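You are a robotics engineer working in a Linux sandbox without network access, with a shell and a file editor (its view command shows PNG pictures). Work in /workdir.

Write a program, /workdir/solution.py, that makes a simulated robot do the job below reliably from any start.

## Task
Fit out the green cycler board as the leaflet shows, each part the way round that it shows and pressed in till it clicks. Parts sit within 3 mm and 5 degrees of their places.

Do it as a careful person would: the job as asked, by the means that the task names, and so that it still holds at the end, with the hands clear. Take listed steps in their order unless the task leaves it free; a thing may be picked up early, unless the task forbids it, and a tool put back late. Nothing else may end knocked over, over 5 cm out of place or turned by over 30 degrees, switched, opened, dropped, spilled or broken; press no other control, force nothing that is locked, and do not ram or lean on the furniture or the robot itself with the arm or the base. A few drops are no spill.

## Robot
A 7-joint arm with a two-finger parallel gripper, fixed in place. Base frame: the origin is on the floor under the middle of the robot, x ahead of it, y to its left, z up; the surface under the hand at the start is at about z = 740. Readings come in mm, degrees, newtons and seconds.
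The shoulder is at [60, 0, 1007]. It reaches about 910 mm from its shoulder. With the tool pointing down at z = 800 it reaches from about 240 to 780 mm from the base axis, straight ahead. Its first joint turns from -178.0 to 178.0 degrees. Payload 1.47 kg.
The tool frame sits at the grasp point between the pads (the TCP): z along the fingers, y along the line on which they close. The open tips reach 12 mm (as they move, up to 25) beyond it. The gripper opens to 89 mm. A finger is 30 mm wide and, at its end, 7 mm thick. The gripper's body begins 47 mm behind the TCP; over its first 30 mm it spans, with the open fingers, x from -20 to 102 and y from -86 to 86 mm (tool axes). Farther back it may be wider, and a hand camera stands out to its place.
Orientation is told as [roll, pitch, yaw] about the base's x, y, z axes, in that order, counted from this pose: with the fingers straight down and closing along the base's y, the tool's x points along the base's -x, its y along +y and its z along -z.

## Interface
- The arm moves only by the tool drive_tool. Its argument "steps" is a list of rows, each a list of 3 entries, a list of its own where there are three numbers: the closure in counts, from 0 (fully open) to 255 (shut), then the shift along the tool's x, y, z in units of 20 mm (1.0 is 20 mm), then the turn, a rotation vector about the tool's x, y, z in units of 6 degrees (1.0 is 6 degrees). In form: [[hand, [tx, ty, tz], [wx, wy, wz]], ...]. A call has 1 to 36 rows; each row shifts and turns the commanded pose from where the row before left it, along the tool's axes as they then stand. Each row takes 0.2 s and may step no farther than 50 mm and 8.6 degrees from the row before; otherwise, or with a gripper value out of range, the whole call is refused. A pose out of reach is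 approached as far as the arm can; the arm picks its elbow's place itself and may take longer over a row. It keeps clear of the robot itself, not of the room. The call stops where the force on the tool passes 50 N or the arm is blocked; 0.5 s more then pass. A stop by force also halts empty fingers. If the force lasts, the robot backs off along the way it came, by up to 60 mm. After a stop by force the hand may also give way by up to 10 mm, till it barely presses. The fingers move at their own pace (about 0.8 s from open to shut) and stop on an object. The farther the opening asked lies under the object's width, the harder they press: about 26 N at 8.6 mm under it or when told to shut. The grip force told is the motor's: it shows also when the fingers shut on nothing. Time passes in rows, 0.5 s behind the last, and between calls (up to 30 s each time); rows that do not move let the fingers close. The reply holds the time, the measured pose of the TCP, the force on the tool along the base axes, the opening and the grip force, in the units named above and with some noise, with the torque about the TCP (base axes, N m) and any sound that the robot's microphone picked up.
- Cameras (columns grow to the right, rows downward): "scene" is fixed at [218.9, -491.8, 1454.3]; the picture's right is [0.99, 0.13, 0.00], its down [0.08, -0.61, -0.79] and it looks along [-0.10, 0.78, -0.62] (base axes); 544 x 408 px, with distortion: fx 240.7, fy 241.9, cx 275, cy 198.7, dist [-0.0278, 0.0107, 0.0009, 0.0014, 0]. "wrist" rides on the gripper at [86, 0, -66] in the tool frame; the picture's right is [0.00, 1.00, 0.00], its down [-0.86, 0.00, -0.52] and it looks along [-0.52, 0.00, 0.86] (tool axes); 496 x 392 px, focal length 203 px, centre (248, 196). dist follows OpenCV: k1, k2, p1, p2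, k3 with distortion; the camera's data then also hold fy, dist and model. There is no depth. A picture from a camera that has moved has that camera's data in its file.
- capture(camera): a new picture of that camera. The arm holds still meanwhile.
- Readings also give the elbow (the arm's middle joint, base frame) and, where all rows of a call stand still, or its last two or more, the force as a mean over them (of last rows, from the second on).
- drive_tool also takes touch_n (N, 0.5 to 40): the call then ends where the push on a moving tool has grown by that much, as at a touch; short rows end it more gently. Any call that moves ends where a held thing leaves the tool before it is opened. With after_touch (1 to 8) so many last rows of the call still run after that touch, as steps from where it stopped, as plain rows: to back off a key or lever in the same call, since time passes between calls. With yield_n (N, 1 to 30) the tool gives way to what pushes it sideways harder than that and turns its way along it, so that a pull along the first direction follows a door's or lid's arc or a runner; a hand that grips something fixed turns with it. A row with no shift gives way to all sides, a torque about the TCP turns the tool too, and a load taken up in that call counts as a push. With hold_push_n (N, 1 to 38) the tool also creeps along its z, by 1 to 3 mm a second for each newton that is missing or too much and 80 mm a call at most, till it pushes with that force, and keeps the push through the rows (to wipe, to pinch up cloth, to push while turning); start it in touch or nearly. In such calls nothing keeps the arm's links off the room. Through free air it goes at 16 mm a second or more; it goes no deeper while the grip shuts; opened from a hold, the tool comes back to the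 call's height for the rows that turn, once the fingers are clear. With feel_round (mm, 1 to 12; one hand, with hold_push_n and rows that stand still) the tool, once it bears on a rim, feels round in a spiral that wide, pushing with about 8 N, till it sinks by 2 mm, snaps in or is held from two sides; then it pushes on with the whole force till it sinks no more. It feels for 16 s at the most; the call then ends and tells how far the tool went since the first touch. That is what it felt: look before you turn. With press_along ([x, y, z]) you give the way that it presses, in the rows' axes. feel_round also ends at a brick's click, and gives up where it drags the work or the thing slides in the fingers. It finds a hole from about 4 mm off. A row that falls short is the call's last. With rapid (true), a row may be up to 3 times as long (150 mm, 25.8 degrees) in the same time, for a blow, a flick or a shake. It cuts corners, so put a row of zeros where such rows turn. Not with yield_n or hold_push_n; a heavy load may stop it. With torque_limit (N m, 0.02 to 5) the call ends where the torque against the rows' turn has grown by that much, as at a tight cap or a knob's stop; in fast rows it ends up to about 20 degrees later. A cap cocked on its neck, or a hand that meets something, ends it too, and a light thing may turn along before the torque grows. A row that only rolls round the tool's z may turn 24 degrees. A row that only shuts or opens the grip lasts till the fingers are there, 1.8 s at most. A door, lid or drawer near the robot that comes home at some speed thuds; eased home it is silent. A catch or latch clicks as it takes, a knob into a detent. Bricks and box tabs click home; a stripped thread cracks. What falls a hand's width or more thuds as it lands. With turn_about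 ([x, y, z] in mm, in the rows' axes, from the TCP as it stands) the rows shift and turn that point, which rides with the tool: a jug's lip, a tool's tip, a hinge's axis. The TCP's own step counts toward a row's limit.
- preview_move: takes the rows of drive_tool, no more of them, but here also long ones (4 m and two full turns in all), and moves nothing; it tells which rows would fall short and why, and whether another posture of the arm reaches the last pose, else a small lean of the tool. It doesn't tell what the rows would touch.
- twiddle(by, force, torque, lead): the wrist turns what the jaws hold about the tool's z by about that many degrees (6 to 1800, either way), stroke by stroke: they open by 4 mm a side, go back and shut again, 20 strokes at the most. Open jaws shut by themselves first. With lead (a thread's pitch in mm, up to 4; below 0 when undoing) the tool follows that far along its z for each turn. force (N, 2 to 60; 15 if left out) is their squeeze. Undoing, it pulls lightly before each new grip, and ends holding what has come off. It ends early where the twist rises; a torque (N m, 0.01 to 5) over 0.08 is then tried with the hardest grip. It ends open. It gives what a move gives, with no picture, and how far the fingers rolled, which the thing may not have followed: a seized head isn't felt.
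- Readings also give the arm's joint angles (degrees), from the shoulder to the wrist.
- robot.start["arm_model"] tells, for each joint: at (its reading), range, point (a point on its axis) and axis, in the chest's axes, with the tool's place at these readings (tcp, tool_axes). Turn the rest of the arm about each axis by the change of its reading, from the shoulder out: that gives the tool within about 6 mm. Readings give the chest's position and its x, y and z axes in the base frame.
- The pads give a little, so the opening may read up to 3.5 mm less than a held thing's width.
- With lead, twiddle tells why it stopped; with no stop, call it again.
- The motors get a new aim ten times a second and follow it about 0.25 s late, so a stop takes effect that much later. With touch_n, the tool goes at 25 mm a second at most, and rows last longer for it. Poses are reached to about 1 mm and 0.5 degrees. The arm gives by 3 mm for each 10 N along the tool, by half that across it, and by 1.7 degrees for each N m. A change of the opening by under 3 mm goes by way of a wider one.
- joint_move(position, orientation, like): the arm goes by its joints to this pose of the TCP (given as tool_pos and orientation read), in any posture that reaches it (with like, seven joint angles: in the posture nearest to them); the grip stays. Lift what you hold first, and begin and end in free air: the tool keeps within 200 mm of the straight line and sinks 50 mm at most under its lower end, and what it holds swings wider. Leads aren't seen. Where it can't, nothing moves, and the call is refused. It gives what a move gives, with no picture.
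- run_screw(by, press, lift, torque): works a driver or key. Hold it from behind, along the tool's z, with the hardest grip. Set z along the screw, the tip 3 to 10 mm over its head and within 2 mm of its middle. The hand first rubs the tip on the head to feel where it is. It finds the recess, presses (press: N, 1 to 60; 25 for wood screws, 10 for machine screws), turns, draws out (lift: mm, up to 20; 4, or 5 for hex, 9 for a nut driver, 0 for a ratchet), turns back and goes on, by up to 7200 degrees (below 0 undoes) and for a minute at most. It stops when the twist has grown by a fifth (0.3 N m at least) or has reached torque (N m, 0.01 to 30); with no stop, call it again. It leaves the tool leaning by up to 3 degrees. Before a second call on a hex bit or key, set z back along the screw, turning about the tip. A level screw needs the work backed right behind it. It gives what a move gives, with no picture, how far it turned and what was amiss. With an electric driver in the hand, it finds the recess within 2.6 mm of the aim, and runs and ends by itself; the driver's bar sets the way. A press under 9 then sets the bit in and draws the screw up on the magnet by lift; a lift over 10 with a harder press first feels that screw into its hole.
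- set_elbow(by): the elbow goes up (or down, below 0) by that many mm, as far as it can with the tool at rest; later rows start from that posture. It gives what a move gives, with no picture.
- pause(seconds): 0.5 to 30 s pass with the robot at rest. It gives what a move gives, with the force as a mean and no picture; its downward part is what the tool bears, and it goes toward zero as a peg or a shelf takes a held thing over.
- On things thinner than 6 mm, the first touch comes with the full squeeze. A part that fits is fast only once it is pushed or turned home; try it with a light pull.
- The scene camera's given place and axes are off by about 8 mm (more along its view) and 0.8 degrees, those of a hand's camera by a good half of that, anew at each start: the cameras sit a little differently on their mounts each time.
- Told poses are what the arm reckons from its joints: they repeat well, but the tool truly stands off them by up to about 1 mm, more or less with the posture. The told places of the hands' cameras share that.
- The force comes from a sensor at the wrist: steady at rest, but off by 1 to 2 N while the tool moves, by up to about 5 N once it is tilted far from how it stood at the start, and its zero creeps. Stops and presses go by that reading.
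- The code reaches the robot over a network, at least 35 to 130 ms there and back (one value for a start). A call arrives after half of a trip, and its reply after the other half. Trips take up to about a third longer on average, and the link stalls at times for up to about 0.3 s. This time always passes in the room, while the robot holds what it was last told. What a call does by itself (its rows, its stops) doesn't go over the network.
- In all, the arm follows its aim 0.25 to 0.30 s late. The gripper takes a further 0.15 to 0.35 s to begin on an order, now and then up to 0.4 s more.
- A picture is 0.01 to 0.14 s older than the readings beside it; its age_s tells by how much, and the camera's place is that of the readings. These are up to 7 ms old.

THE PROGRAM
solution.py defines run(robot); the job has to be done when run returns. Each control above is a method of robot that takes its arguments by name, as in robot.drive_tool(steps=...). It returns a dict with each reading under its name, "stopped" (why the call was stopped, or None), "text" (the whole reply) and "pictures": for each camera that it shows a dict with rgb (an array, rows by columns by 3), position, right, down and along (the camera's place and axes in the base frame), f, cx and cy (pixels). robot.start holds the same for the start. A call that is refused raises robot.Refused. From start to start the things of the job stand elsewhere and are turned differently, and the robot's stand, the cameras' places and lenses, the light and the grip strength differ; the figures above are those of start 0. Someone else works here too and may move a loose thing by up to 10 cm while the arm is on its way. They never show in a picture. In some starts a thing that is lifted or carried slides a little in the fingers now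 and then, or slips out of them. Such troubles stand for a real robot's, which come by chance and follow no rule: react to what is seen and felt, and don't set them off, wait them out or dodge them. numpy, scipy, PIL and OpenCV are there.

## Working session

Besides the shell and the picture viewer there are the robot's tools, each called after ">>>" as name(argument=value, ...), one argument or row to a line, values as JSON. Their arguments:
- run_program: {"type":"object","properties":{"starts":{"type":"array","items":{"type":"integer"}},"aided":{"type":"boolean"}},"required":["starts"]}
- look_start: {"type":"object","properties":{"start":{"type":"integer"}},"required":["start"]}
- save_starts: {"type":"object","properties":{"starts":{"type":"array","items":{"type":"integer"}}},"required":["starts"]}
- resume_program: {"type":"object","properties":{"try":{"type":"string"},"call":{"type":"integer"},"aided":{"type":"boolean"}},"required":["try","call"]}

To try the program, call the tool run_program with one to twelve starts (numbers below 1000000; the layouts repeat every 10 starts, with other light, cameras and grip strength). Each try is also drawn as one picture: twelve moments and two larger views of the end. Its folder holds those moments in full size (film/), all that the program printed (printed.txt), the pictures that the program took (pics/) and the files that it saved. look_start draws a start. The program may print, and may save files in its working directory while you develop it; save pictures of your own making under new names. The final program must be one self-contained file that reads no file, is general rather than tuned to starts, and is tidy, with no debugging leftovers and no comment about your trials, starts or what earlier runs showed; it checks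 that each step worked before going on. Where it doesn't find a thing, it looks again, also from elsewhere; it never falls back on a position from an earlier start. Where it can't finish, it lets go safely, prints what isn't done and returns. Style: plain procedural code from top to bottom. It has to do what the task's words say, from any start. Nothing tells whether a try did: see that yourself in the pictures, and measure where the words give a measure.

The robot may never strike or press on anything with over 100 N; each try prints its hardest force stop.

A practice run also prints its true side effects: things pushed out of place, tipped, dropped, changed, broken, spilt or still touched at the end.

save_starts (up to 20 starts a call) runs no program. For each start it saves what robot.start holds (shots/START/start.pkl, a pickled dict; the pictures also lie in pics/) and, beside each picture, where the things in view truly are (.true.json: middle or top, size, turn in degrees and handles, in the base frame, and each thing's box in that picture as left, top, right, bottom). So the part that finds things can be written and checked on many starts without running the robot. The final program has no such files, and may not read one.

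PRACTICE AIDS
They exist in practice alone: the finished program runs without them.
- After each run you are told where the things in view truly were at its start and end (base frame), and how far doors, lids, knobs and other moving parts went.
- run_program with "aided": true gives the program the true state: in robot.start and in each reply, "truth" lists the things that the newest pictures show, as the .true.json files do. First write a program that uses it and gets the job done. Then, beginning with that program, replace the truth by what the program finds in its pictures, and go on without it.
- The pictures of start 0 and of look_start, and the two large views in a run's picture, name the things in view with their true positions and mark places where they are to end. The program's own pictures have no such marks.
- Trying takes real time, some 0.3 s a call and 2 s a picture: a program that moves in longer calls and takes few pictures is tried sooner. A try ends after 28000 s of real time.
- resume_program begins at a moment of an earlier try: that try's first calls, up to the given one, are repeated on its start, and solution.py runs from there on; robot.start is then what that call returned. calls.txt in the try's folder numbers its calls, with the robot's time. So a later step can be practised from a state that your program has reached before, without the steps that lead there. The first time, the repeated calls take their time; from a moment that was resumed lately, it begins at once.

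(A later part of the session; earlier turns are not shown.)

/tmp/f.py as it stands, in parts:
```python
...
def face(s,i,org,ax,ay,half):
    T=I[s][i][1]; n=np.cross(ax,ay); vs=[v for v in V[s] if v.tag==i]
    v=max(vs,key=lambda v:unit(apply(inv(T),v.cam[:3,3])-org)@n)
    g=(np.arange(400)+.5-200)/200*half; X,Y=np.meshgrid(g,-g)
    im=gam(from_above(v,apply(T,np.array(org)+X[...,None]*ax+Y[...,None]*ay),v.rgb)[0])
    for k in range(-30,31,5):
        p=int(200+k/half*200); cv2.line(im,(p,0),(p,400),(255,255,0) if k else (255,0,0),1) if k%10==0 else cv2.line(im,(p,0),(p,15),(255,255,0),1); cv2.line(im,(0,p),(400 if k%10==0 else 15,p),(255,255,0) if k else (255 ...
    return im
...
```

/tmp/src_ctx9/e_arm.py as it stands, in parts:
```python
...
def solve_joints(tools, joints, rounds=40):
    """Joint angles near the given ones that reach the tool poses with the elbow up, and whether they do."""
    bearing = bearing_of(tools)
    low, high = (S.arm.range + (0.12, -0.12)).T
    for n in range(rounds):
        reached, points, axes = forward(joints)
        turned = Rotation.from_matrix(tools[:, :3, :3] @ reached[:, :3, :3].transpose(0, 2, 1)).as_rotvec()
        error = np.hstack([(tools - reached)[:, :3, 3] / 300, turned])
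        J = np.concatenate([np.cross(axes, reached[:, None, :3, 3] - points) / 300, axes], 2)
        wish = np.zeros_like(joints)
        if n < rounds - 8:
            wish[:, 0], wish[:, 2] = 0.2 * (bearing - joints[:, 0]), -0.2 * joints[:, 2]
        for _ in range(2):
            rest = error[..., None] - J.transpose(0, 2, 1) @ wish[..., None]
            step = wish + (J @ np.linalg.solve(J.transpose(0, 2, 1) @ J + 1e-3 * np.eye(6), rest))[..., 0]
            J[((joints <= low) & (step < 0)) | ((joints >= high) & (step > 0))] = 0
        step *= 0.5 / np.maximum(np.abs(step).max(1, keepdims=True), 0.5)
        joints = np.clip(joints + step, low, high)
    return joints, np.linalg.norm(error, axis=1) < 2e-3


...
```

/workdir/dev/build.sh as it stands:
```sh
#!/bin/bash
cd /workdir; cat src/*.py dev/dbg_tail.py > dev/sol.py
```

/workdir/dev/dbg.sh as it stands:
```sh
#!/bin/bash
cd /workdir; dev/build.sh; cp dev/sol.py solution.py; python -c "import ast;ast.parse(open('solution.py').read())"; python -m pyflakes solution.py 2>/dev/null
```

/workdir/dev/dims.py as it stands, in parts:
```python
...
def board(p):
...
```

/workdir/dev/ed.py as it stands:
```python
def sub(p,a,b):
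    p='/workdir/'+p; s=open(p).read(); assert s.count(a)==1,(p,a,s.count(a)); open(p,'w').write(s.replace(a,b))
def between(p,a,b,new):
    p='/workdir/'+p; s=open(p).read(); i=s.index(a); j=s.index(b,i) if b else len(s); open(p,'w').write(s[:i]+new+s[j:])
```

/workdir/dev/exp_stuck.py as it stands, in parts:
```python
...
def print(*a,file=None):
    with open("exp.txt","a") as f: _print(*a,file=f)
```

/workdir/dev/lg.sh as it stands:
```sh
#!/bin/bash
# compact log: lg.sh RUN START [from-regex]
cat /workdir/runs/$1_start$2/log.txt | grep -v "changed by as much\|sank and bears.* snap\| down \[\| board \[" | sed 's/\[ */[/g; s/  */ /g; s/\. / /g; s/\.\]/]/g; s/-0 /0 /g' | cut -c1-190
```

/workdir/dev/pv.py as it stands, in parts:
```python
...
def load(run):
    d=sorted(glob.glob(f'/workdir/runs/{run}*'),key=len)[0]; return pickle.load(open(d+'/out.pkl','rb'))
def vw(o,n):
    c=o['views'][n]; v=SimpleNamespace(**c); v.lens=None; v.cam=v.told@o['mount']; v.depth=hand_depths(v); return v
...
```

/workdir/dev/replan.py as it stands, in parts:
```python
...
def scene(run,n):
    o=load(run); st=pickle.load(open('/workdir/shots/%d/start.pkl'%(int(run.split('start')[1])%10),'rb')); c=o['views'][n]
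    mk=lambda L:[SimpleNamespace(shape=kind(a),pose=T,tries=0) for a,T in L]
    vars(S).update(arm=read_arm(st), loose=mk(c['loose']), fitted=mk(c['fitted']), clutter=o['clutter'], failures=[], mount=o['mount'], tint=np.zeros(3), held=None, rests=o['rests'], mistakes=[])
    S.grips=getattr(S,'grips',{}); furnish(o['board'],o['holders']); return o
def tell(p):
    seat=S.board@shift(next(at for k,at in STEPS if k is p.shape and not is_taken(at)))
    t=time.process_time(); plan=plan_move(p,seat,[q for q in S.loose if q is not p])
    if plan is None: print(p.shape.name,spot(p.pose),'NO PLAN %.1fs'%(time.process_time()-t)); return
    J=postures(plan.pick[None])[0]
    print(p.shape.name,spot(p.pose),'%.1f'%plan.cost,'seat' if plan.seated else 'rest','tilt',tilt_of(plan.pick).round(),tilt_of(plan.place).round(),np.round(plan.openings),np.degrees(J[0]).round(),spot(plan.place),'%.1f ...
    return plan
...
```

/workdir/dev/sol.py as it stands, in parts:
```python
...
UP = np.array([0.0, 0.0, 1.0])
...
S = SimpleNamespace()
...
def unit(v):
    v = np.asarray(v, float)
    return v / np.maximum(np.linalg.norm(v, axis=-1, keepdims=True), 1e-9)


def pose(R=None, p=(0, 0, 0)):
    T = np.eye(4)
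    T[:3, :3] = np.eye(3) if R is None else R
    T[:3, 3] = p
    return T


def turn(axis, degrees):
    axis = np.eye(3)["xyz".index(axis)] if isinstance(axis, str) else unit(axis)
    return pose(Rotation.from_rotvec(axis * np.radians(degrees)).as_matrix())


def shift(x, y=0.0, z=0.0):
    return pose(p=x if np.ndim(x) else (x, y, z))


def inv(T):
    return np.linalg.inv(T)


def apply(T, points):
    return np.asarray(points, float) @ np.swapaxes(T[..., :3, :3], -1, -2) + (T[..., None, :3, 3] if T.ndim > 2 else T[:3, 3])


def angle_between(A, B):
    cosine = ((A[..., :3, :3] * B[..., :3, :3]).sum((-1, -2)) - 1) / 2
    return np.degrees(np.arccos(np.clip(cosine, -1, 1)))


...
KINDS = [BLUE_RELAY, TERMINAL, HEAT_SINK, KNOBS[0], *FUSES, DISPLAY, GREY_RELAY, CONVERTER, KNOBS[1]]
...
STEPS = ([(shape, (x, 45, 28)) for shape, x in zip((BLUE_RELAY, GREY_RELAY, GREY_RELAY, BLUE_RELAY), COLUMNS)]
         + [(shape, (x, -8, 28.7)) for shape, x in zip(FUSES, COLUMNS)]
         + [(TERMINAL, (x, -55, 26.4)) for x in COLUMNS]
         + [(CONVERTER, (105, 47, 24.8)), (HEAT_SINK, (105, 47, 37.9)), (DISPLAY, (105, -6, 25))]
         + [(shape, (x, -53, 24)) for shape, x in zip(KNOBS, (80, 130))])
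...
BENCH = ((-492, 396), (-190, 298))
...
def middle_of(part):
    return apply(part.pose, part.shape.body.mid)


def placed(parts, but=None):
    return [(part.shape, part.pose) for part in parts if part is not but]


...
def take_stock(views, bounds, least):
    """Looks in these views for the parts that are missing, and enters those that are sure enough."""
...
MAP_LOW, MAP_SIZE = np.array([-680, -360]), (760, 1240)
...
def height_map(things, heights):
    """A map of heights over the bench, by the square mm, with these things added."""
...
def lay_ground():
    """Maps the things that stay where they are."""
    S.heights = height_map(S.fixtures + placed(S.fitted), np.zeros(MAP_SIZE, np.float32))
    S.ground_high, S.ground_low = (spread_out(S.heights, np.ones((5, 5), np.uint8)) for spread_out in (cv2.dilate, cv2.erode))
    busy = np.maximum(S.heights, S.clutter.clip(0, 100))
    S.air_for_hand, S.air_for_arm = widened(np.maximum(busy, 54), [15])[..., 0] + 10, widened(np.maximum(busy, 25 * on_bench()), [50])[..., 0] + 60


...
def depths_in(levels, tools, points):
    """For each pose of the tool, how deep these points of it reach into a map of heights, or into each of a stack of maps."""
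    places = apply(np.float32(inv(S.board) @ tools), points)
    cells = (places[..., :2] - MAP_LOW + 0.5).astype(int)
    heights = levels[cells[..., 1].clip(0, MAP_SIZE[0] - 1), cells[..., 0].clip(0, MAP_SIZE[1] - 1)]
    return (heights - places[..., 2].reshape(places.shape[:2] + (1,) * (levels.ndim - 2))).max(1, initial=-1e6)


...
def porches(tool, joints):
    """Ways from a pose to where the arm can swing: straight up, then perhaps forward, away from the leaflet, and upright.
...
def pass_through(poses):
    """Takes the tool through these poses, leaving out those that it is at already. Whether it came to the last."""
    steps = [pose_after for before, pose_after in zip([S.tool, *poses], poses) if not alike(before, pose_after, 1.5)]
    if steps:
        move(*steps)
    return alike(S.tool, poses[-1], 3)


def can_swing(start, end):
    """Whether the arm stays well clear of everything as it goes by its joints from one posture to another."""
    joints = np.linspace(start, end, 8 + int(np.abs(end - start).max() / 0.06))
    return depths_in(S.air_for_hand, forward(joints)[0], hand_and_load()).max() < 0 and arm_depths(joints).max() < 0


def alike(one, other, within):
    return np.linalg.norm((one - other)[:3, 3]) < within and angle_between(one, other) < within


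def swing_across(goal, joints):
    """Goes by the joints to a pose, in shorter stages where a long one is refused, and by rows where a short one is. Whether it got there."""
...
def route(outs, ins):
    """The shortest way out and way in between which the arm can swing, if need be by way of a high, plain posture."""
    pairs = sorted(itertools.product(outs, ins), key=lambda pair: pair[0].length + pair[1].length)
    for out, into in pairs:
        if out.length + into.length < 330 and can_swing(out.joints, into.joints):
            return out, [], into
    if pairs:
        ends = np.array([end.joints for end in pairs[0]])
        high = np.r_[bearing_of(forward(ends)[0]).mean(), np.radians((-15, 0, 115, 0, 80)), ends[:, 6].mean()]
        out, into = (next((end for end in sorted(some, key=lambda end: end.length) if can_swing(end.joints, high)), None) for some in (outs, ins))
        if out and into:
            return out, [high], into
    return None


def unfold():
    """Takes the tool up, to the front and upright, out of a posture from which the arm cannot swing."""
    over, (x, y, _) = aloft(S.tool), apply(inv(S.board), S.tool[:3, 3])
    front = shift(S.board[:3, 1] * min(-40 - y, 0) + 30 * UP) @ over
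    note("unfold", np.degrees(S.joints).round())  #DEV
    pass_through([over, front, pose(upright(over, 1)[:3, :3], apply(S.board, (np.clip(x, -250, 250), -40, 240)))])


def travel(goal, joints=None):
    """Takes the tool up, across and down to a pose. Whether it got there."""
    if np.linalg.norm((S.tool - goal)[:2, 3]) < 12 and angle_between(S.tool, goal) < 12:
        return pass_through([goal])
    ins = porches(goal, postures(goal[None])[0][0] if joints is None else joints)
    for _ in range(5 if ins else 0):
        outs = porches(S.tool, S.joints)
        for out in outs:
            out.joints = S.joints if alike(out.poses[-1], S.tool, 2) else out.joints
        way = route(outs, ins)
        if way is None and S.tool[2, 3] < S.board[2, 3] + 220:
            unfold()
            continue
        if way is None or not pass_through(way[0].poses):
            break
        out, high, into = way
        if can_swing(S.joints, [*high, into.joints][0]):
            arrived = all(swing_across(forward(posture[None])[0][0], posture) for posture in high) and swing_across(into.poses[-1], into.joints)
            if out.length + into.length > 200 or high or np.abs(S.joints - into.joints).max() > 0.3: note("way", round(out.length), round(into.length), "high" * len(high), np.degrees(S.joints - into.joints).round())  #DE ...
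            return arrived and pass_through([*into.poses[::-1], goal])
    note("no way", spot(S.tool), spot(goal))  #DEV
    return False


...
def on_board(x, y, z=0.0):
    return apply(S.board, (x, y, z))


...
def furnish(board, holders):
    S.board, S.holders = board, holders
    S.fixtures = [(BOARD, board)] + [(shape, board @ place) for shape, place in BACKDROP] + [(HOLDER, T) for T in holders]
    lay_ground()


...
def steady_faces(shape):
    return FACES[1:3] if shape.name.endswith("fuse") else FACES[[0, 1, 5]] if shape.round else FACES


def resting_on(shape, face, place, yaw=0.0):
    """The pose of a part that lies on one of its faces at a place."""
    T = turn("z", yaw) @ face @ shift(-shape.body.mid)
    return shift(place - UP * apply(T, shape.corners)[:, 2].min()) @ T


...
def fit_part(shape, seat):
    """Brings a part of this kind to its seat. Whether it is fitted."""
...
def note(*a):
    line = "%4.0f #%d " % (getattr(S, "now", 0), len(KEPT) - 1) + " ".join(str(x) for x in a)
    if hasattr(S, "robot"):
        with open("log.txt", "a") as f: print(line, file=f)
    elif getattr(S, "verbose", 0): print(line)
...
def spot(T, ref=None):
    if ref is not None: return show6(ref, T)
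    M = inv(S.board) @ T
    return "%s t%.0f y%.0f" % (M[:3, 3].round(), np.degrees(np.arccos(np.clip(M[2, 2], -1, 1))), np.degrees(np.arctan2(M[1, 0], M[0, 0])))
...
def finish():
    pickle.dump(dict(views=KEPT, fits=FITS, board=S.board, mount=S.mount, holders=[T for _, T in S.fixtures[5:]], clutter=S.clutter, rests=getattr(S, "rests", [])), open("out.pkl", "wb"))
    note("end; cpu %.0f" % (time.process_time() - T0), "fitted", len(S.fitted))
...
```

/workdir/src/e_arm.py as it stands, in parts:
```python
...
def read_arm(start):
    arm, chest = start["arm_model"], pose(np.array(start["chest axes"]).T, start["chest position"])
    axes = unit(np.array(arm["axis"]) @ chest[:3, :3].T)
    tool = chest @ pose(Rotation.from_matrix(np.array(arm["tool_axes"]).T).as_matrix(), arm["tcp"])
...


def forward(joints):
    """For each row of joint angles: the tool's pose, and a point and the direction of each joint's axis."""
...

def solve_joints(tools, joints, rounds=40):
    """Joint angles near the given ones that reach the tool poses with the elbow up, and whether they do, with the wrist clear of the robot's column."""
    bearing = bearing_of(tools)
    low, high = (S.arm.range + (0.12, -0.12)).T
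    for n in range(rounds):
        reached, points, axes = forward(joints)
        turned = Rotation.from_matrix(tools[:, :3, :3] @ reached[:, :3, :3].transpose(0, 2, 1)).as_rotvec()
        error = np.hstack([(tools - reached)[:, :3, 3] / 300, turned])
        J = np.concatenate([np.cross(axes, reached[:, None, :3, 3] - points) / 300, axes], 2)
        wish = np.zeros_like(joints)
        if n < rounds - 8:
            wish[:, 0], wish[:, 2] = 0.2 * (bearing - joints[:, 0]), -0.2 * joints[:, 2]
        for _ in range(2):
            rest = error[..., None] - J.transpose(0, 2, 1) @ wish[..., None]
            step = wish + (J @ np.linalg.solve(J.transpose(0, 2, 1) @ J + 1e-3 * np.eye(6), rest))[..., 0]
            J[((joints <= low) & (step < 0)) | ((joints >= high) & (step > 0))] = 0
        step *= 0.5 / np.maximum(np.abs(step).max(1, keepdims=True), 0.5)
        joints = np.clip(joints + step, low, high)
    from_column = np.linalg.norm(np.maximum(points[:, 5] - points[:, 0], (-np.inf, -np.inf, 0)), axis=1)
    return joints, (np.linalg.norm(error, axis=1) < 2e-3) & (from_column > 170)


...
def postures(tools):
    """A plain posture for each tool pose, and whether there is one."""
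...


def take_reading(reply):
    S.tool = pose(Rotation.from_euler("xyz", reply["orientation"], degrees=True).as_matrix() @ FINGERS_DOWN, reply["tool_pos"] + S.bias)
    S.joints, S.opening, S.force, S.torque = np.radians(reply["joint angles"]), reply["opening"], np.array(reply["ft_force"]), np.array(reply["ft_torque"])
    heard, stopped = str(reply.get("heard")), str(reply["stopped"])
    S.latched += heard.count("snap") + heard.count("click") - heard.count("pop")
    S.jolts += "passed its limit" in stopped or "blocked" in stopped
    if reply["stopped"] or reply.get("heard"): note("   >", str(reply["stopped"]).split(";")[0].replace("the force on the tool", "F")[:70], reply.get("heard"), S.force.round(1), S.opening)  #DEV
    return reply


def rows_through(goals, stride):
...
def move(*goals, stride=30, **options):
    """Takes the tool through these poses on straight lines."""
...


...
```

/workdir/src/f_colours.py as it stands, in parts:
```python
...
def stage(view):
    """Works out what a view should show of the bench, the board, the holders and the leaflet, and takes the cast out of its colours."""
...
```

```bash
cd /workdir; cat > /tmp/e3.py <<'EOF'
import sys; sys.path.insert(0,'dev')
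from ed import *
sub('src/e_arm.py','''    from_column = np.linalg.norm(np.maximum(points[:, 5] - points[:, 0], (-np.inf, -np.inf, 0)), axis=1)
    return joints, (np.linalg.norm(error, axis=1) < 2e-3) & (from_column > 170)
''','''    return joints, (np.linalg.norm(error, axis=1) < 2e-3) & clear_of_column(tools)
''')
sub('src/e_arm.py',"""Joint angles near the given ones that reach the tool poses with the elbow up, and whether they do, with the wrist clear of the robot's column.""","Joint angles near the given ones that reach the tool poses with the elbow up, and whether they do.")
sub('src/e_arm.py','''def solve_joints(''','''def clear_of_column(tools):
    """Whether the wrist behind each tool pose keeps away from the column that the arm stands on."""
    wrist = tools[:, :3, 3] - 270 * tools[:, :3, 2] - S.arm.points[0]
    return np.hypot(np.linalg.norm(wrist[:, :2], axis=1), wrist[:, 2].clip(0)) > 200


def solve_joints(''')
EOF
python /tmp/e3.py; dev/build.sh; export OMP_NUM_THREADS=1; python dev/replan.py 057_start79 44 "blue fuse"; python dev/replan.py 035_start55 44 "blue fuse"; for r in 048_start70 048_start71 048_start72 057_start73 057_start74 048_start75 057_start76 048_start77 057_start78 057_start79; do echo "# $r"; python dev/replan.py $r 21 "" | awk '{print}' | grep "NO PLAN\| [12][3-9]\.[0-9] \(seat\|rest\)\| [2-9][0-9]\.[0-9] \(seat\|rest\)" | cut -c1-150; done
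```

```text
blue fuse [-295. -164.    5.] t91 y60 13.4 rest tilt 1.0 0.0 [39. 39.] [ 75.  -3.  -0. 162.   2.  21. 148.] [-290.   20.   43.] t180 y-150 2.1s
blue fuse [-325. -162.    5.] t90 y-173 11.4 rest tilt 0.0 0.0 [39. 39.] [ 71.   4.  -0. 152.  -0.  24.  19.] [-228.  -32.   43.] t180 y-0 2.2s
# 048_start70
red fuse [-288.  115.    5.] t91 y69 13.6 rest tilt 2.0 0.0 [42. 42.] [  66.   44.   -0.   87.    1.   51. -138.] [-318.  -20.   43.] t180 y-90 2.2s
# 048_start71
green fuse [-276.  114.    5.] t91 y-67 15.2 rest tilt 1.0 0.0 [37. 42.] [59. 48. -0. 79.  1. 53. -9.] [-287.   -0.   43.] t180 y120 2.4s
red fuse [ -21. -107.    5.] t91 y135 14.2 rest tilt 10.0 10.0 [42. 42.] [ 31.   8.  -0. 148.  24.  20.  98.] [-283.   -7.   45.] t170 y120 2.0s
blue fuse [-165.    3.    8.] t97 y-123 16.2 rest tilt 37.0 30.0 [43. 39.] [ 60.  39.   6.  97. -36.  72. 153.] [-278.   -8.   48.] t150 y0 2.4s
# 048_start72
# 057_start73
blue fuse [-181.  -67.    5.] t88 y21 17.7 rest tilt 18.0 10.0 [52. 42.] [ 35.   9.   3. 144. -35.  33. 116.] [-282.   28.   46.] t170 y90 2.2s
# 057_start74
yellow fuse [-168.  -95.    5.] t90 y-38 14.3 rest tilt 10.0 10.0 [34. 39.] [  53.    2.   -0.  157.  -26.   16. -110.] [-266.   34.   45.] t170 y-150
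green fuse [-176.  -39.    5.] t76 y-91 13.1 rest tilt 6.0 20.0 [39. 39.] [ 54.  12.   1. 140. -12.  29. 111.] [-273.   30.   47.] t160 y30 2.0s
# 048_start75
green fuse [-288.  255.    5.] t91 y16 13.2 rest tilt 19.0 20.0 [39. 39.] [ 58.  64.  -6.  58.  10.  40. 168.] [-268.  -46.   47.] t160 y-150 2.0s
# 057_start76
blue fuse [-236. -158.    4.] t91 y115 14.6 rest tilt 1.0 0.0 [42. 42.] [ 49. -10.   0. 169.  -2.  20. 162.] [-282.   40.   44.] t180 y90 1.9s
# 048_start77
blue fuse [-115.  -98.    7.] t93 y79 13.5 rest tilt 3.0 10.0 [42. 42.] [ 44.   2.  -0. 154.   7.  26.   2.] [-273.   33.   46.] t170 y-30 2.1s
green fuse [-292. -168.    5.] t92 y-84 15.2 rest tilt 2.0 0.0 [42. 42.] [ 77.  -3.  -0. 161.   4.  21.  22.] [-321.  -49.   43.] t180 y120 2.5s
# 057_start78
# 057_start79
blue fuse [-295. -164.    5.] t91 y60 13.4 rest tilt 1.0 0.0 [39. 39.] [ 75.  -3.  -0. 162.   2.  21. 148.] [-290.   20.   43.] t180 y-150 2.0s
```

```bash
cd /workdir; cat > /tmp/e4.py <<'EOF'
import sys; sys.path.insert(0,'dev')
from ed import *
between('src/h_room.py','def travel(',None,'''def can_follow(goal):
    return "every row is in reach" in S.robot.preview_move(steps=rows_through([goal], 10))["text"]


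def sidestep():
    """Where the arm cannot take the tool straight up, leads it up slantwise. Whether it did."""
    outward = np.r_[unit(S.tool[:2, 3] - S.arm.points[0, :2]), 0]
    for degrees in () if can_follow(shift(30 * UP) @ S.tool) else (0, 180, 90, -90):
        goal = shift(apply(turn("z", degrees), 40 * outward) + 20 * UP) @ S.tool
        if can_follow(goal):
            note("sidestep", degrees)  #DEV
            return not move(goal, stride=5, touch_n=6)["stopped"]
    return False


def travel(goal, joints=None):
    """Takes the tool up, across and down to a pose. Whether it got there."""
    if np.linalg.norm((S.tool - goal)[:2, 3]) < 12 and angle_between(S.tool, goal) < 12:
        return pass_through([goal])
    ins, S.stopped = porches(goal, postures(goal[None])[0][0] if joints is None else joints), None
    for _ in range(6 if ins else 0):
        start, outs = S.tool, porches(S.tool, S.joints)
        for out in outs:
            out.joints = S.joints if alike(out.poses[-1], S.tool, 2) else out.joints
        out, high, into = route(outs, ins)
        if out is None and S.tool[2, 3] < S.board[2, 3] + 220:
            unfold()
        elif out and pass_through(out.poses) and can_swing(S.joints, [*high, into.joints][0]):
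            arrived = all(swing_across(forward(posture[None])[0][0], posture) for posture in high) and swing_across(into.poses[-1], into.joints)
            if out.length + into.length > 200 or high or np.abs(S.joints - into.joints).max() > 0.3: note("way", round(out.length), round(into.length), "high" * len(high), np.degrees(S.joints - into.joints).round())  #DEV
            return arrived and pass_through([*into.poses[::-1], goal])
        if S.stopped or (alike(S.tool, start, 3) and not sidestep()):
            break
    note("no way", spot(S.tool), spot(goal))  #DEV
    return False
''')
sub('src/h_room.py','''            return out, [high], into
    return None
''','''            return out, [high], into
    return None, [], None
''')
sub('src/e_arm.py','''    heard, stopped = str(reply.get("heard")), str(reply["stopped"])
''','''    heard, S.stopped = str(reply.get("heard")), reply["stopped"] or ""
''')
sub('src/e_arm.py','''"passed its limit" in stopped or "blocked" in stopped''','''"passed its limit" in S.stopped or "blocked" in S.stopped''')
sub('src/h_room.py','else joints), None','else joints), ""')
EOF
python /tmp/e4.py; dev/build.sh; cat dev/sol.py > solution.py; cat >> solution.py <<'EOF'
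def run(robot):
    o=pickle.load(open('/workdir/runs/057_start79/out.pkl','rb')); c=o['views'][45]
    mk=lambda L:[SimpleNamespace(shape=[k for k in KINDS if k.name==a][0],pose=T,tries=0,sure=0.6,lead=0,views=[]) for a,T in L]
    vars(S).update(robot=robot, arm=read_arm(pickle.load(open('/workdir/shots/9/start.pkl','rb'))), bias=np.zeros(3), pictures=0, closure=0, latched=6, jolts=0, mount=o['mount'], tint=np.zeros(3),
                   held=None, loose=mk(c['loose']), fitted=mk(c['fitted']), mistakes=[], traces=[], failures=[], grips={}, clutter=o['clutter'], rests=o['rests'])
    furnish(o['board'],o['holders']); take_reading(robot.pause(seconds=0.5))
    for shape, at in STEPS[6:7]:
        note("result", fit_part(shape, S.board @ shift(at)))
    finish()
EOF
```

```text
(no output)
```

>>> resume_program(
  try="057_start79",
  call=331,
  aided=true,
)

```text
start 79: the program ran to its end; ended at 661 s after 80 calls; force stops 0; side effects: none; picture: runs/059_start79/film.png
truly, at the start (base frame, mm): blue relay middle [375.0, 136.0, 753.0], turned 117.0 degrees; red fuse middle [336.0, 367.0, 745.0], turned 44.0 degrees; terminal block middle [616.0, -147.0, 753.0], turned 27.0 degrees; grey relay middle [294.0, 614.0, 758.0], turned 84.0 degrees; yellow fuse middle [254.0, 248.0, 744.0], turned 147.0 degrees; terminal block middle [307.0, 194.0, 753.0], turned -69.0 degrees; grey relay middle [214.0, 558.0, 758.0], turned -24.0 degrees; blue fuse middle [134.0, 323.0, 744.0], turned 15.0 degrees; terminal block middle [658.0, -108.0, 748.0], turned 27.0 degrees; blue relay middle [100.0, 446.0, 755.0], turned 132.0 degrees; green fuse middle [429.0, 563.0, 744.0], turned -156.0 degrees; converter module middle [442.0, 105.0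, 754.0], turned -115.0 degrees; display module middle [517.0, 59.0, 754.0], turned -175.0 degrees; red knob middle [499.0, 138.0, 764.0], turned 42.0 degrees; white knob middle [577.0, 91.0, 750.0], turned 56.0 degrees; heat sink middle [734.0, 129.0, 756.0], turned -159.0 degrees
truly, at the end (base frame, mm): blue relay middle [507.0, 250.0, 776.0], turned -45.0 degrees; red fuse middle [364.0, 318.0, 774.0], turned 135.0 degrees; terminal block middle [616.0, -147.0, 753.0], turned 27.0 degrees; grey relay middle [472.0, 285.0, 776.0], turned -45.0 degrees; yellow fuse middle [399.0, 283.0, 774.0], turned 135.0 degrees; terminal block middle [307.0, 194.0, 753.0], turned -69.0 degrees; grey relay middle [436.0, 320.0, 776.0], turned -45.0 degrees; blue fuse middle [434.0, 247.0, 774.0], turned 135.0 degrees; terminal block middle [658.0, -108.0, 748.0], turned 27.0 degrees; blue relay middle [401.0, 356.0, 776.0], turned -46.0 degrees; green fuse middle [429.0, 563.0, 744.0], turned -156.0 degrees; terminal block middle [821.0, 171.0, 753.0], turned 32.0 degrees; converter module middle [442.0, 105.0, 754.0], turned -115.0 degrees; display module middle [517.0, 59.0, 754.0], turned -175.0 degrees; red knob middle [499.0, 138.0, 764.0], turned 42.0 degrees; white knob middle [577.0, 91.0, 750.0], turned 56.0 degrees
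```

```bash
cd /workdir; dev/lg.sh 059 79
```

```text
 545 #-1 sidestep 0
 555 #0 refit blue fuse 1 [-296 -163 3] t90 y60 c0.97 e0.77 lead 0.19
 564 #1 refit blue fuse 2 [-295 -164 4] t90 y-120 c0.91 e0.72 lead 0.52
 564 #1 plan blue fuse 13.4 rest [-295 -164 4] t90 y-120 tilt 0.0 0.0 [39 39] carry 1.9 press 4.3
 575 #2 track [-0.2 0.1 0 0.2] c0.93 e0.73
 575 #2 refit blue fuse 3 [-295 -164 4] t90 y60 c0.92 e0.72 lead 0.34
 601 #3 in hand [0 0.2 0 ] c0.35 e0.51 [-5.4 0 3.9] c0.38 e0.56 [-8 -0.2 6 ] c0.29 e0.68 0.5 0 
 610 #4 track [0.2 0.1 -0.1 0.1] c0.58 e0.70
 610 #4 plan blue fuse 7.9 seat [-267 34 21] t90 y120 tilt 60.0 30.0 [39 39] carry 2.0 press 5.4
 621 #5 track [0.1 0.2 0 0.3] c0.74 e0.82
 645 #6 in hand [-0.2 0.1 -0.2] c1.47 e0.55 [-4.6 0.1 4 ] c1.49 e0.56 [-2.5 0.1 1.8] c1.49 e0.81 0.3 0 
 653 #6 touch [-0.2 0.3 4.8 0 -0.1 -0.1] [1 0.9 -0.7] 0
 655 #6 felt [0.3 0.2 -0.6 0.9 0.2 0.1] [0 0.9 0.8] 1
 661 #7 standing [0.1 0 0.2 180 ] c0.65 e0.85
 661 #7 result True
 661 #7 end; cpu 5 fitted 7
```

```bash
cd /workdir
cat > dev/stock.py <<'EOF'
# stock.py RUN...: take_stock offline on the survey views; compares with what the run had
import sys; sys.path.insert(0,'/workdir/dev')
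from replan import *
for run in sys.argv[1:]:
    o=scene(run,21); old=S.loose; S.loose=[]; S.clutter=0*S.clutter
    n=next(i for i,c in enumerate(o['views']) if c['loose'])
    V=[stage(vw(o,i)) for i in range(1,n)]; V=[stage(v) for v in V]
    take_stock(V,BENCH,0.55)
    odd=[(p.shape.name,spot(p.pose),round(p.sure,2)) for p in S.loose if not any(q.shape is p.shape and np.linalg.norm(middle_of(p)-middle_of(q))<4 for q in old)]
    print(run,len(S.loose),odd,[(p.shape.name[:9],"c%.2f e%.2f"%(p.colour,p.edges)) for p in S.loose if p.shape.name in('heat sink','blue fuse')],'min sure %.2f'%min(p.sure for p in S.loose),flush=True)
EOF
export OMP_NUM_THREADS=1; (python dev/stock.py 048_start70 048_start71 048_start72 057_start73 057_start74 036_start60 036_start64 035_start52 > /tmp/s1.txt 2>&1 &); python dev/stock.py 048_start75 057_start76 048_start77 057_start78 057_start79 036_start69 035_start55 036_start67; sleep 20; cat /tmp/s1.txt
```

```text
048_start75 17 [] [('blue fuse', 'c0.84 e0.70'), ('heat sink', 'c1.07 e0.53')] min sure 0.83
057_start76 17 [] [('blue fuse', 'c0.88 e0.63'), ('heat sink', 'c0.97 e0.45')] min sure 0.75
048_start77 16 [] [('blue fuse', 'c0.87 e0.67'), ('heat sink', 'c0.85 e0.49')] min sure 0.72
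057_start78 17 [] [('blue fuse', 'c0.90 e0.68'), ('heat sink', 'c0.89 e0.56')] min sure 0.86
057_start79 17 [] [('blue fuse', 'c0.88 e0.72'), ('heat sink', 'c1.15 e0.48')] min sure 0.78
036_start69 17 [] [('blue fuse', 'c0.88 e0.72'), ('heat sink', 'c0.83 e0.45')] min sure 0.75
035_start55 16 [] [('blue fuse', 'c0.84 e0.57'), ('heat sink', 'c1.06 e0.48')] min sure 0.74
036_start67 16 [] [('blue fuse', 'c0.86 e0.58'), ('heat sink', 'c0.85 e0.48')] min sure 0.69
048_start70 17 [] [('blue fuse', 'c0.85 e0.60'), ('heat sink', 'c1.15 e0.51')] min sure 0.76
048_start71 17 [] [('blue fuse', 'c0.70 e0.69'), ('heat sink', 'c0.98 e0.53')] min sure 0.83
048_start72 17 [] [('blue fuse', 'c0.72 e0.60'), ('heat sink', 'c1.15 e0.50')] min sure 0.74
057_start73 17 [] [('blue fuse', 'c0.85 e0.67'), ('heat sink', 'c1.10 e0.64')] min sure 0.80
057_start74 17 [] [('blue fuse', 'c0.96 e0.75'), ('heat sink', 'c1.08 e0.52')] min sure 0.82
036_start60 17 [] [('blue fuse', 'c0.85 e0.69'), ('heat sink', 'c1.21 e0.59')] min sure 0.89
036_start64 17 [] [('blue fuse', 'c0.93 e0.67'), ('heat sink', 'c1.07 e0.52')] min sure 0.82
```

```bash
cd /workdir; grep -h " stock " runs/048_start77/log.txt runs/035_start55/log.txt runs/036_start67/log.txt; cat > dev/drops.py <<'EOF'
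# drops.py seed count: a part lands at random near where it lay, or on its way; is there a plan?
import sys; sys.path.insert(0,'/workdir/dev')
from replan import *
rng=np.random.default_rng(int(sys.argv[1])); bad=[]
RUNS='048_start70 048_start71 048_start72 057_start73 057_start74 048_start75 057_start76 048_start77 057_start78 057_start79'.split()
def case(rng):
    run=rng.choice(RUNS); scene(run,21); k=rng.integers(17); pool=list(S.loose); S.fitted=[]
    for sh,at in STEPS[:k]:
        p=next((p for p in pool if p.shape is sh),None)
        if p: pool=[q for q in pool if q is not p]; p.pose=S.board@shift(at); S.fitted.append(p)
    p=next((p for p in pool if p.shape is STEPS[k][0]),None)
    if p is None: return
    S.loose=pool; lay_ground(); a,b=middle_of(p),on_board(*STEPS[k][1]); t=rng.choice([0,0,rng.random(),1])
    H=height_map(placed(pool,p),S.heights)
    for _ in range(200):
        at=a+t*(b-a)+np.r_[rng.normal(0,35,2),0]; F=steady_faces(p.shape); face=F[rng.integers(len(F))]
        if p.shape.name in('converter','heat sink','display') and abs(face[2,0])>.5: continue
        T=resting_on(p.shape,face,at,rng.uniform(0,360)); T[2,3]+=depths_in(H,T[None],p.shape.rim)[0]
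        q=apply(inv(S.board),middle_of(SimpleNamespace(pose=T,shape=p.shape)))
        low=apply(T,p.shape.rim); ground=T.copy(); 
        cell=(apply(inv(S.board),low)[:,:2]-MAP_LOW).astype(int); h=H[cell[:,1].clip(0,759),cell[:,0].clip(0,1239)]
        if np.ptp(h)<3 and h.max()<20 and BENCH[0][0]<q[0]<BENCH[0][1]-15 and BENCH[1][0]+15<q[1]<BENCH[1][1]: p.pose=T; return run,k,p,t
if __name__=='__main__':
  for i in range(int(sys.argv[2])):
    c=case(rng)
    if c: print(c[0][-1],c[1],'t%.1f r%.0f'%(c[3],np.linalg.norm(c[2].pose[:2,3])),end=' '); tell(c[2]); sys.stdout.flush()
EOF
export OMP_NUM_THREADS=1; (python dev/drops.py 1 130 > /tmp/d1.txt 2>&1 &); timeout 560 python dev/drops.py 2 130 > /tmp/d2.txt 2>&1; sleep 10; cat /tmp/d[12].txt | wc -l; cat /tmp/d[12].txt | grep "NO PLAN\|Error"
```

```text
 124 #20 stock 16 35 [-0.  -0.1  8.8 -0.4 -0.1 -0.1]
 128 #20 stock 16 27 [-0.4  1.3 -0.6 -0.1 -0.  -0.2]
 127 #20 stock 16 35 [-1.6 -0.9 -1.4  0.1  0.2 -0.1]
250
7 15 t0.0 r531 red knob [173. -75.  10.] t90 y-35 NO PLAN 1.5s
4 5 t1.0 r513 yellow fuse [-96.  19.  20.] t90 y126 NO PLAN 0.6s
4 12 t0.0 r836 converter [286. 219.  18.] t90 y-61 NO PLAN 3.2s
8 5 t1.0 r560 yellow fuse [-80.  15.  20.] t90 y-89 NO PLAN 2.1s
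2 5 t1.0 r510 yellow fuse [-91. -34.  20.] t90 y-132 NO PLAN 0.6s
```

```bash
cd /workdir; pgrep -fa "dev/" ; cat /tmp/d[12].txt | wc -l; cat /tmp/d[12].txt | grep -c "NO PLAN"; cat /tmp/d[12].txt | grep -v "NO PLAN" | grep -o " [0-9.]* \(seat\|rest\)" | awk '{c=int($1/5)*5; n[c]++} END{for(k in n)print k,n[k]}' | sort -n; dev/dbg.sh; sed -n '/^def can_follow/,$p' src/h_room.py
```

```text
443 bash /dev/fd/3
20090 bash /dev/fd/3
20091 bash /dev/fd/3
250
5
0 52
5 110
10 68
15 12
20 3
def can_follow(goal):
    return "every row is in reach" in S.robot.preview_move(steps=rows_through([goal], 10))["text"]


def sidestep():
    """Where the arm cannot take the tool straight up, leads it up slantwise. Whether it did."""
    outward = np.r_[unit(S.tool[:2, 3] - S.arm.points[0, :2]), 0]
    for degrees in () if can_follow(shift(30 * UP) @ S.tool) else (0, 180, 90, -90):
        goal = shift(apply(turn("z", degrees), 40 * outward) + 20 * UP) @ S.tool
        if can_follow(goal):
            note("sidestep", degrees)  #DEV
            return not move(goal, stride=5, touch_n=6)["stopped"]
    return False


def travel(goal, joints=None):
    """Takes the tool up, across and down to a pose. Whether it got there."""
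    if np.linalg.norm((S.tool - goal)[:2, 3]) < 12 and angle_between(S.tool, goal) < 12:
        return pass_through([goal])
    ins, S.stopped = porches(goal, postures(goal[None])[0][0] if joints is None else joints), ""
    for _ in range(6 if ins else 0):
        start, outs = S.tool, porches(S.tool, S.joints)
        for out in outs:
            out.joints = S.joints if alike(out.poses[-1], S.tool, 2) else out.joints
        out, high, into = route(outs, ins)
        if out is None and S.tool[2, 3] < S.board[2, 3] + 220:
            unfold()
        elif out and pass_through(out.poses) and can_swing(S.joints, [*high, into.joints][0]):
            arrived = all(swing_across(forward(posture[None])[0][0], posture) for posture in high) and swing_across(into.poses[-1], into.joints)
            if out.length + into.length > 200 or high or np.abs(S.joints - into.joints).max() > 0.3: note("way", round(out.length), round(into.length), "high" * len(high), np.degrees(S.joints - into.joints).round())  #DEV
            return arrived and pass_through([*into.poses[::-1], goal])
        if S.stopped or (alike(S.tool, start, 3) and not sidestep()):
            break
    note("no way", spot(S.tool), spot(goal))  #DEV
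    return False
```

>>> run_program(
  starts=[81,85,86,87,89],
)

```text
start 81: the program ran to its end; ended at 1393 s after 901 calls; force stops 0; side effects: none; picture: runs/060_start81/film.png
truly, at the start (base frame, mm): blue relay middle [334.0, 633.0, 758.0], turned 33.0 degrees; red fuse middle [397.0, 209.0, 744.0], turned -90.0 degrees; terminal block middle [775.0, 19.0, 753.0], turned -172.0 degrees; grey relay middle [145.0, 472.0, 758.0], turned -175.0 degrees; yellow fuse middle [377.0, 254.0, 748.0], turned -26.0 degrees; terminal block middle [369.0, 157.0, 753.0], turned -145.0 degrees; grey relay middle [325.0, 197.0, 758.0], turned 172.0 degrees; blue fuse middle [377.0, 395.0, 748.0], turned -168.0 degrees; terminal block middle [431.0, 139.0, 753.0], turned -72.0 degrees; blue relay middle [279.0, 271.0, 758.0], turned 164.0 degrees; green fuse middle [384.0, 544.0, 744.0], turned -112.0 degrees; terminal block middle [493.0, 94.0, 753.0], turned -147.0 degrees; converter module middle [781.0, 95.0, 760.0], turned -131.0 degrees; display module middle [508.0, 16.0, 750.0], turned -59.0 degrees; red knob middle [698.0, -6.0, 765.0], turned -10.0 degrees; white knob middle [665.0, -25.0, 765.0], turned -27.0 degrees
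truly, at the end (base frame, mm): blue relay middle [543.0, 285.0, 776.0], turned -45.0 degrees; red fuse middle [399.0, 353.0, 774.0], turned 135.0 degrees; terminal block middle [401.0, 285.0, 771.0], turned -45.0 degrees; grey relay middle [472.0, 356.0, 776.0], turned -45.0 degrees; yellow fuse middle [434.0, 318.0, 774.0], turned 135.0 degrees; terminal block middle [472.0, 214.0, 771.0], turned -45.0 degrees; grey relay middle [507.0, 320.0, 776.0], turned -45.0 degrees; blue fuse middle [470.0, 283.0, 774.0], turned 135.0 degrees; terminal block middle [436.0, 250.0, 771.0], turned -45.0 degrees; blue relay middle [436.0, 391.0, 776.0], turned -45.0 degrees; green fuse middle [505.0, 247.0, 774.0], turned -45.0 degrees; terminal block middle [366.0, 320.0, 771.0], turned -45.0 degrees; converter module middle [600.0, 230.0, 768.0], turned -45.0 degrees; display module middle [563.0, 192.0, 768.0], turned -45.0 degrees; red knob middle [512.0, 177.0, 772.0], turned 95.0 degrees; white knob middle [547.0, 141.0, 772.0], turned -124.0 degrees

start 85: the program ran to its end; ended at 1434 s after 882 calls; force stops 0; side effects: none; picture: runs/060_start85/film.png
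truly, at the start (base frame, mm): blue relay middle [328.0, 582.0, 758.0], turned 107.0 degrees; red fuse middle [439.0, 599.0, 744.0], turned 153.0 degrees; terminal block middle [482.0, 106.0, 751.0], turned -133.0 degrees; grey relay middle [332.0, 246.0, 758.0], turned 126.0 degrees; yellow fuse middle [442.0, 518.0, 744.0], turned 81.0 degrees; terminal block middle [843.0, 6.0, 753.0], turned 29.0 degrees; grey relay middle [172.0, 414.0, 758.0], turned -1.0 degrees; blue fuse middle [180.0, 346.0, 744.0], turned -37.0 degrees; terminal block middle [758.0, -77.0, 753.0], turned -114.0 degrees; blue relay middle [319.0, 452.0, 766.0], turned 135.0 degrees; terminal block middle [644.0, -101.0, 753.0], turned 86.0 degrees; converter module middle [643.0, 91.0, 753.0], turned -139.0 degrees; display module middle [550.0, 58.0, 750.0], turned 132.0 degrees; red knob middle [694.0, 148.0, 748.0], turned 129.0 degrees; white knob middle [528.0, 7.0, 748.0], turned -159.0 degrees; heat sink middle [852.0, 143.0, 751.0], turned 11.0 degrees
truly, at the end (base frame, mm): blue relay middle [472.0, 355.0, 776.0], turned -45.0 degrees; red fuse middle [434.0, 318.0, 774.0], turned 135.0 degrees; terminal block middle [507.0, 179.0, 771.0], turned -46.0 degrees; grey relay middle [507.0, 320.0, 776.0], turned -45.0 degrees; yellow fuse middle [469.0, 283.0, 774.0], turned 135.0 degrees; terminal block middle [436.0, 250.0, 771.0], turned -45.0 degrees; grey relay middle [542.0, 285.0, 776.0], turned -45.0 degrees; blue fuse middle [505.0, 247.0, 774.0], turned 135.0 degrees; terminal block middle [472.0, 214.0, 771.0], turned -45.0 degrees; blue relay middle [577.0, 250.0, 776.0], turned -45.0 degrees; green fuse middle [540.0, 212.0, 774.0], turned 135.0 degrees; terminal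 block middle [401.0, 285.0, 771.0], turned -45.0 degrees; converter module middle [636.0, 194.0, 768.0], turned -45.0 degrees; display module middle [598.0, 157.0, 768.0], turned -45.0 degrees; red knob middle [547.0, 141.0, 772.0], turned 9.0 degrees; white knob middle [583.0, 106.0, 772.0], turned -140.0 degrees

start 86: the program ran to its end; ended at 1260 s after 824 calls; force stops 0; side effects: none; picture: runs/060_start86/film.png
truly, at the start (base frame, mm): blue relay middle [373.0, 524.0, 758.0], turned -137.0 degrees; red fuse middle [165.0, 308.0, 744.0], turned -67.0 degrees; terminal block middle [728.0, -176.0, 753.0], turned 47.0 degrees; grey relay middle [450.0, 490.0, 758.0], turned -34.0 degrees; yellow fuse middle [181.0, 363.0, 744.0], turned -111.0 degrees; terminal block middle [549.0, -28.0, 753.0], turned 34.0 degrees; grey relay middle [368.0, 145.0, 753.0], turned -161.0 degrees; blue fuse middle [245.0, 221.0, 744.0], turned 69.0 degrees; terminal block middle [465.0, 65.0, 753.0], turned -113.0 degrees; blue relay middle [324.0, 499.0, 758.0], turned 18.0 degrees; green fuse middle [332.0, 157.0, 744.0], turned 161.0 degrees; terminal block middle [717.0, 91.0, 753.0], turned -122.0 degrees; converter module middle [835.0, -52.0, 753.0], turned -133.0 degrees; display module middle [716.0, -40.0, 760.0], turned -45.0 degrees; red knob middle [875.0, -6.0, 748.0], turned 16.0 degrees; white knob middle [449.0, 12.0, 748.0], turned -39.0 degrees
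truly, at the end (base frame, mm): blue relay middle [577.0, 179.0, 776.0], turned -45.0 degrees; red fuse middle [434.0, 247.0, 774.0], turned 135.0 degrees; terminal block middle [507.0, 108.0, 771.0], turned -44.0 degrees; grey relay middle [507.0, 250.0, 776.0], turned -45.0 degrees; yellow fuse middle [470.0, 212.0, 774.0], turned 135.0 degrees; terminal block middle [401.0, 214.0, 771.0], turned -45.0 degrees; grey relay middle [542.0, 214.0, 776.0], turned -44.0 degrees; blue fuse middle [505.0, 177.0, 774.0], turned -45.0 degrees; terminal block middle [436.0, 179.0, 771.0], turned -45.0 degrees; blue relay middle [472.0, 285.0, 776.0], turned -45.0 degrees; green fuse middle [540.0, 142.0, 774.0], turned 135.0 degrees; terminal block middle [472.0, 144.0, 771.0], turned -45.0 degrees; converter module middle [636.0, 124.0, 768.0], turned -45.0 degrees; display module middle [598.0, 86.0, 768.0], turned -45.0 degrees; red knob middle [547.0, 71.0, 772.0], turned 29.0 degrees; white knob middle [583.0, 35.0, 772.0], turned -145.0 degrees

start 87: the program ran to its end; ended at 1503 s after 1000 calls; force stops 0; side effects: none; picture: runs/060_start87/film.png
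truly, at the start (base frame, mm): blue relay middle [359.0, 387.0, 756.0], turned 44.0 degrees; red fuse middle [68.0, 385.0, 744.0], turned -43.0 degrees; terminal block middle [591.0, 113.0, 755.0], turned 134.0 degrees; grey relay middle [110.0, 354.0, 758.0], turned -42.0 degrees; yellow fuse middle [271.0, 215.0, 744.0], turned -33.0 degrees; terminal block middle [359.0, 152.0, 751.0], turned -94.0 degrees; grey relay middle [461.0, 608.0, 758.0], turned 143.0 degrees; blue fuse middle [310.0, 244.0, 747.0], turned 34.0 degrees; terminal block middle [757.0, 123.0, 753.0], turned -135.0 degrees; blue relay middle [128.0, 459.0, 758.0], turned 147.0 degrees; green fuse middle [137.0, 319.0, 744.0], turned 52.0 degrees; terminal block middle [462.0, -13.0, 753.0], turned 28.0 degrees; converter module middle [443.0, 64.0, 750.0], turned -21.0 degrees; display module middle [800.0, 148.0, 750.0], turned -26.0 degrees; red knob middle [528.0, -13.0, 765.0], turned -144.0 degrees; white knob middle [761.0, 49.0, 765.0], turned 160.0 degrees
truly, at the end (base frame, mm): blue relay middle [507.0, 249.0, 776.0], turned -46.0 degrees; red fuse middle [363.0, 318.0, 774.0], turned 135.0 degrees; terminal block middle [436.0, 179.0, 771.0], turned -45.0 degrees; grey relay middle [436.0, 321.0, 776.0], turned -45.0 degrees; yellow fuse middle [399.0, 283.0, 774.0], turned -45.0 degrees; terminal block middle [401.0, 214.0, 771.0], turned -45.0 degrees; grey relay middle [472.0, 285.0, 776.0], turned -45.0 degrees; blue fuse middle [434.0, 247.0, 774.0], turned 135.0 degrees; terminal block middle [366.0, 250.0, 771.0], turned -45.0 degrees; blue relay middle [401.0, 356.0, 776.0], turned -45.0 degrees; green fuse middle [470.0, 212.0, 774.0], turned 135.0 degrees;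 terminal block middle [330.0, 285.0, 771.0], turned -45.0 degrees; converter module middle [565.0, 195.0, 768.0], turned -45.0 degrees; display module middle [528.0, 157.0, 768.0], turned -45.0 degrees; red knob middle [477.0, 141.0, 772.0], turned 147.0 degrees; white knob middle [512.0, 106.0, 772.0], turned -90.0 degrees

start 89: the program ran to its end; ended at 1250 s after 837 calls; force stops 0; side effects: none; picture: runs/060_start89/film.png
truly, at the start (base frame, mm): blue relay middle [375.0, 136.0, 753.0], turned 117.0 degrees; red fuse middle [336.0, 367.0, 745.0], turned 44.0 degrees; terminal block middle [616.0, -147.0, 753.0], turned 27.0 degrees; grey relay middle [294.0, 614.0, 758.0], turned 84.0 degrees; yellow fuse middle [254.0, 248.0, 744.0], turned 147.0 degrees; terminal block middle [307.0, 194.0, 753.0], turned -69.0 degrees; grey relay middle [214.0, 558.0, 758.0], turned -24.0 degrees; blue fuse middle [134.0, 323.0, 744.0], turned 15.0 degrees; terminal block middle [658.0, -108.0, 748.0], turned 27.0 degrees; blue relay middle [100.0, 446.0, 755.0], turned 132.0 degrees; green fuse middle [429.0, 563.0, 744.0], turned -156.0 degrees; converter module middle [442.0, 105.0, 754.0], turned -115.0 degrees; display module middle [517.0, 59.0, 754.0], turned -175.0 degrees; red knob middle [499.0, 138.0, 764.0], turned 42.0 degrees; white knob middle [577.0, 91.0, 750.0], turned 56.0 degrees; relay holder middle [246.0, 416.0, 748.0], turned -45.0 degrees
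truly, at the end (base frame, mm): blue relay middle [507.0, 250.0, 776.0], turned -46.0 degrees; red fuse middle [363.0, 318.0, 774.0], turned 135.0 degrees; terminal block middle [401.0, 214.0, 771.0], turned -46.0 degrees; grey relay middle [471.0, 285.0, 776.0], turned -45.0 degrees; yellow fuse middle [399.0, 283.0, 774.0], turned 135.0 degrees; terminal block middle [330.0, 285.0, 771.0], turned -45.0 degrees; grey relay middle [436.0, 320.0, 776.0], turned -45.0 degrees; blue fuse middle [434.0, 247.0, 774.0], turned 135.0 degrees; terminal block middle [436.0, 179.0, 771.0], turned -45.0 degrees; blue relay middle [401.0, 356.0, 776.0], turned -45.0 degrees; green fuse middle [470.0, 212.0, 774.0], turned 135.0 degrees; terminal block middle [366.0, 250.0, 771.0], turned -45.0 degrees; converter module middle [565.0, 194.0, 768.0], turned -45.0 degrees; display module middle [528.0, 157.0, 768.0], turned -44.0 degrees; red knob middle [477.0, 141.0, 772.0], turned 90.0 degrees; white knob middle [512.0, 106.0, 772.0], turned 27.0 degrees
```

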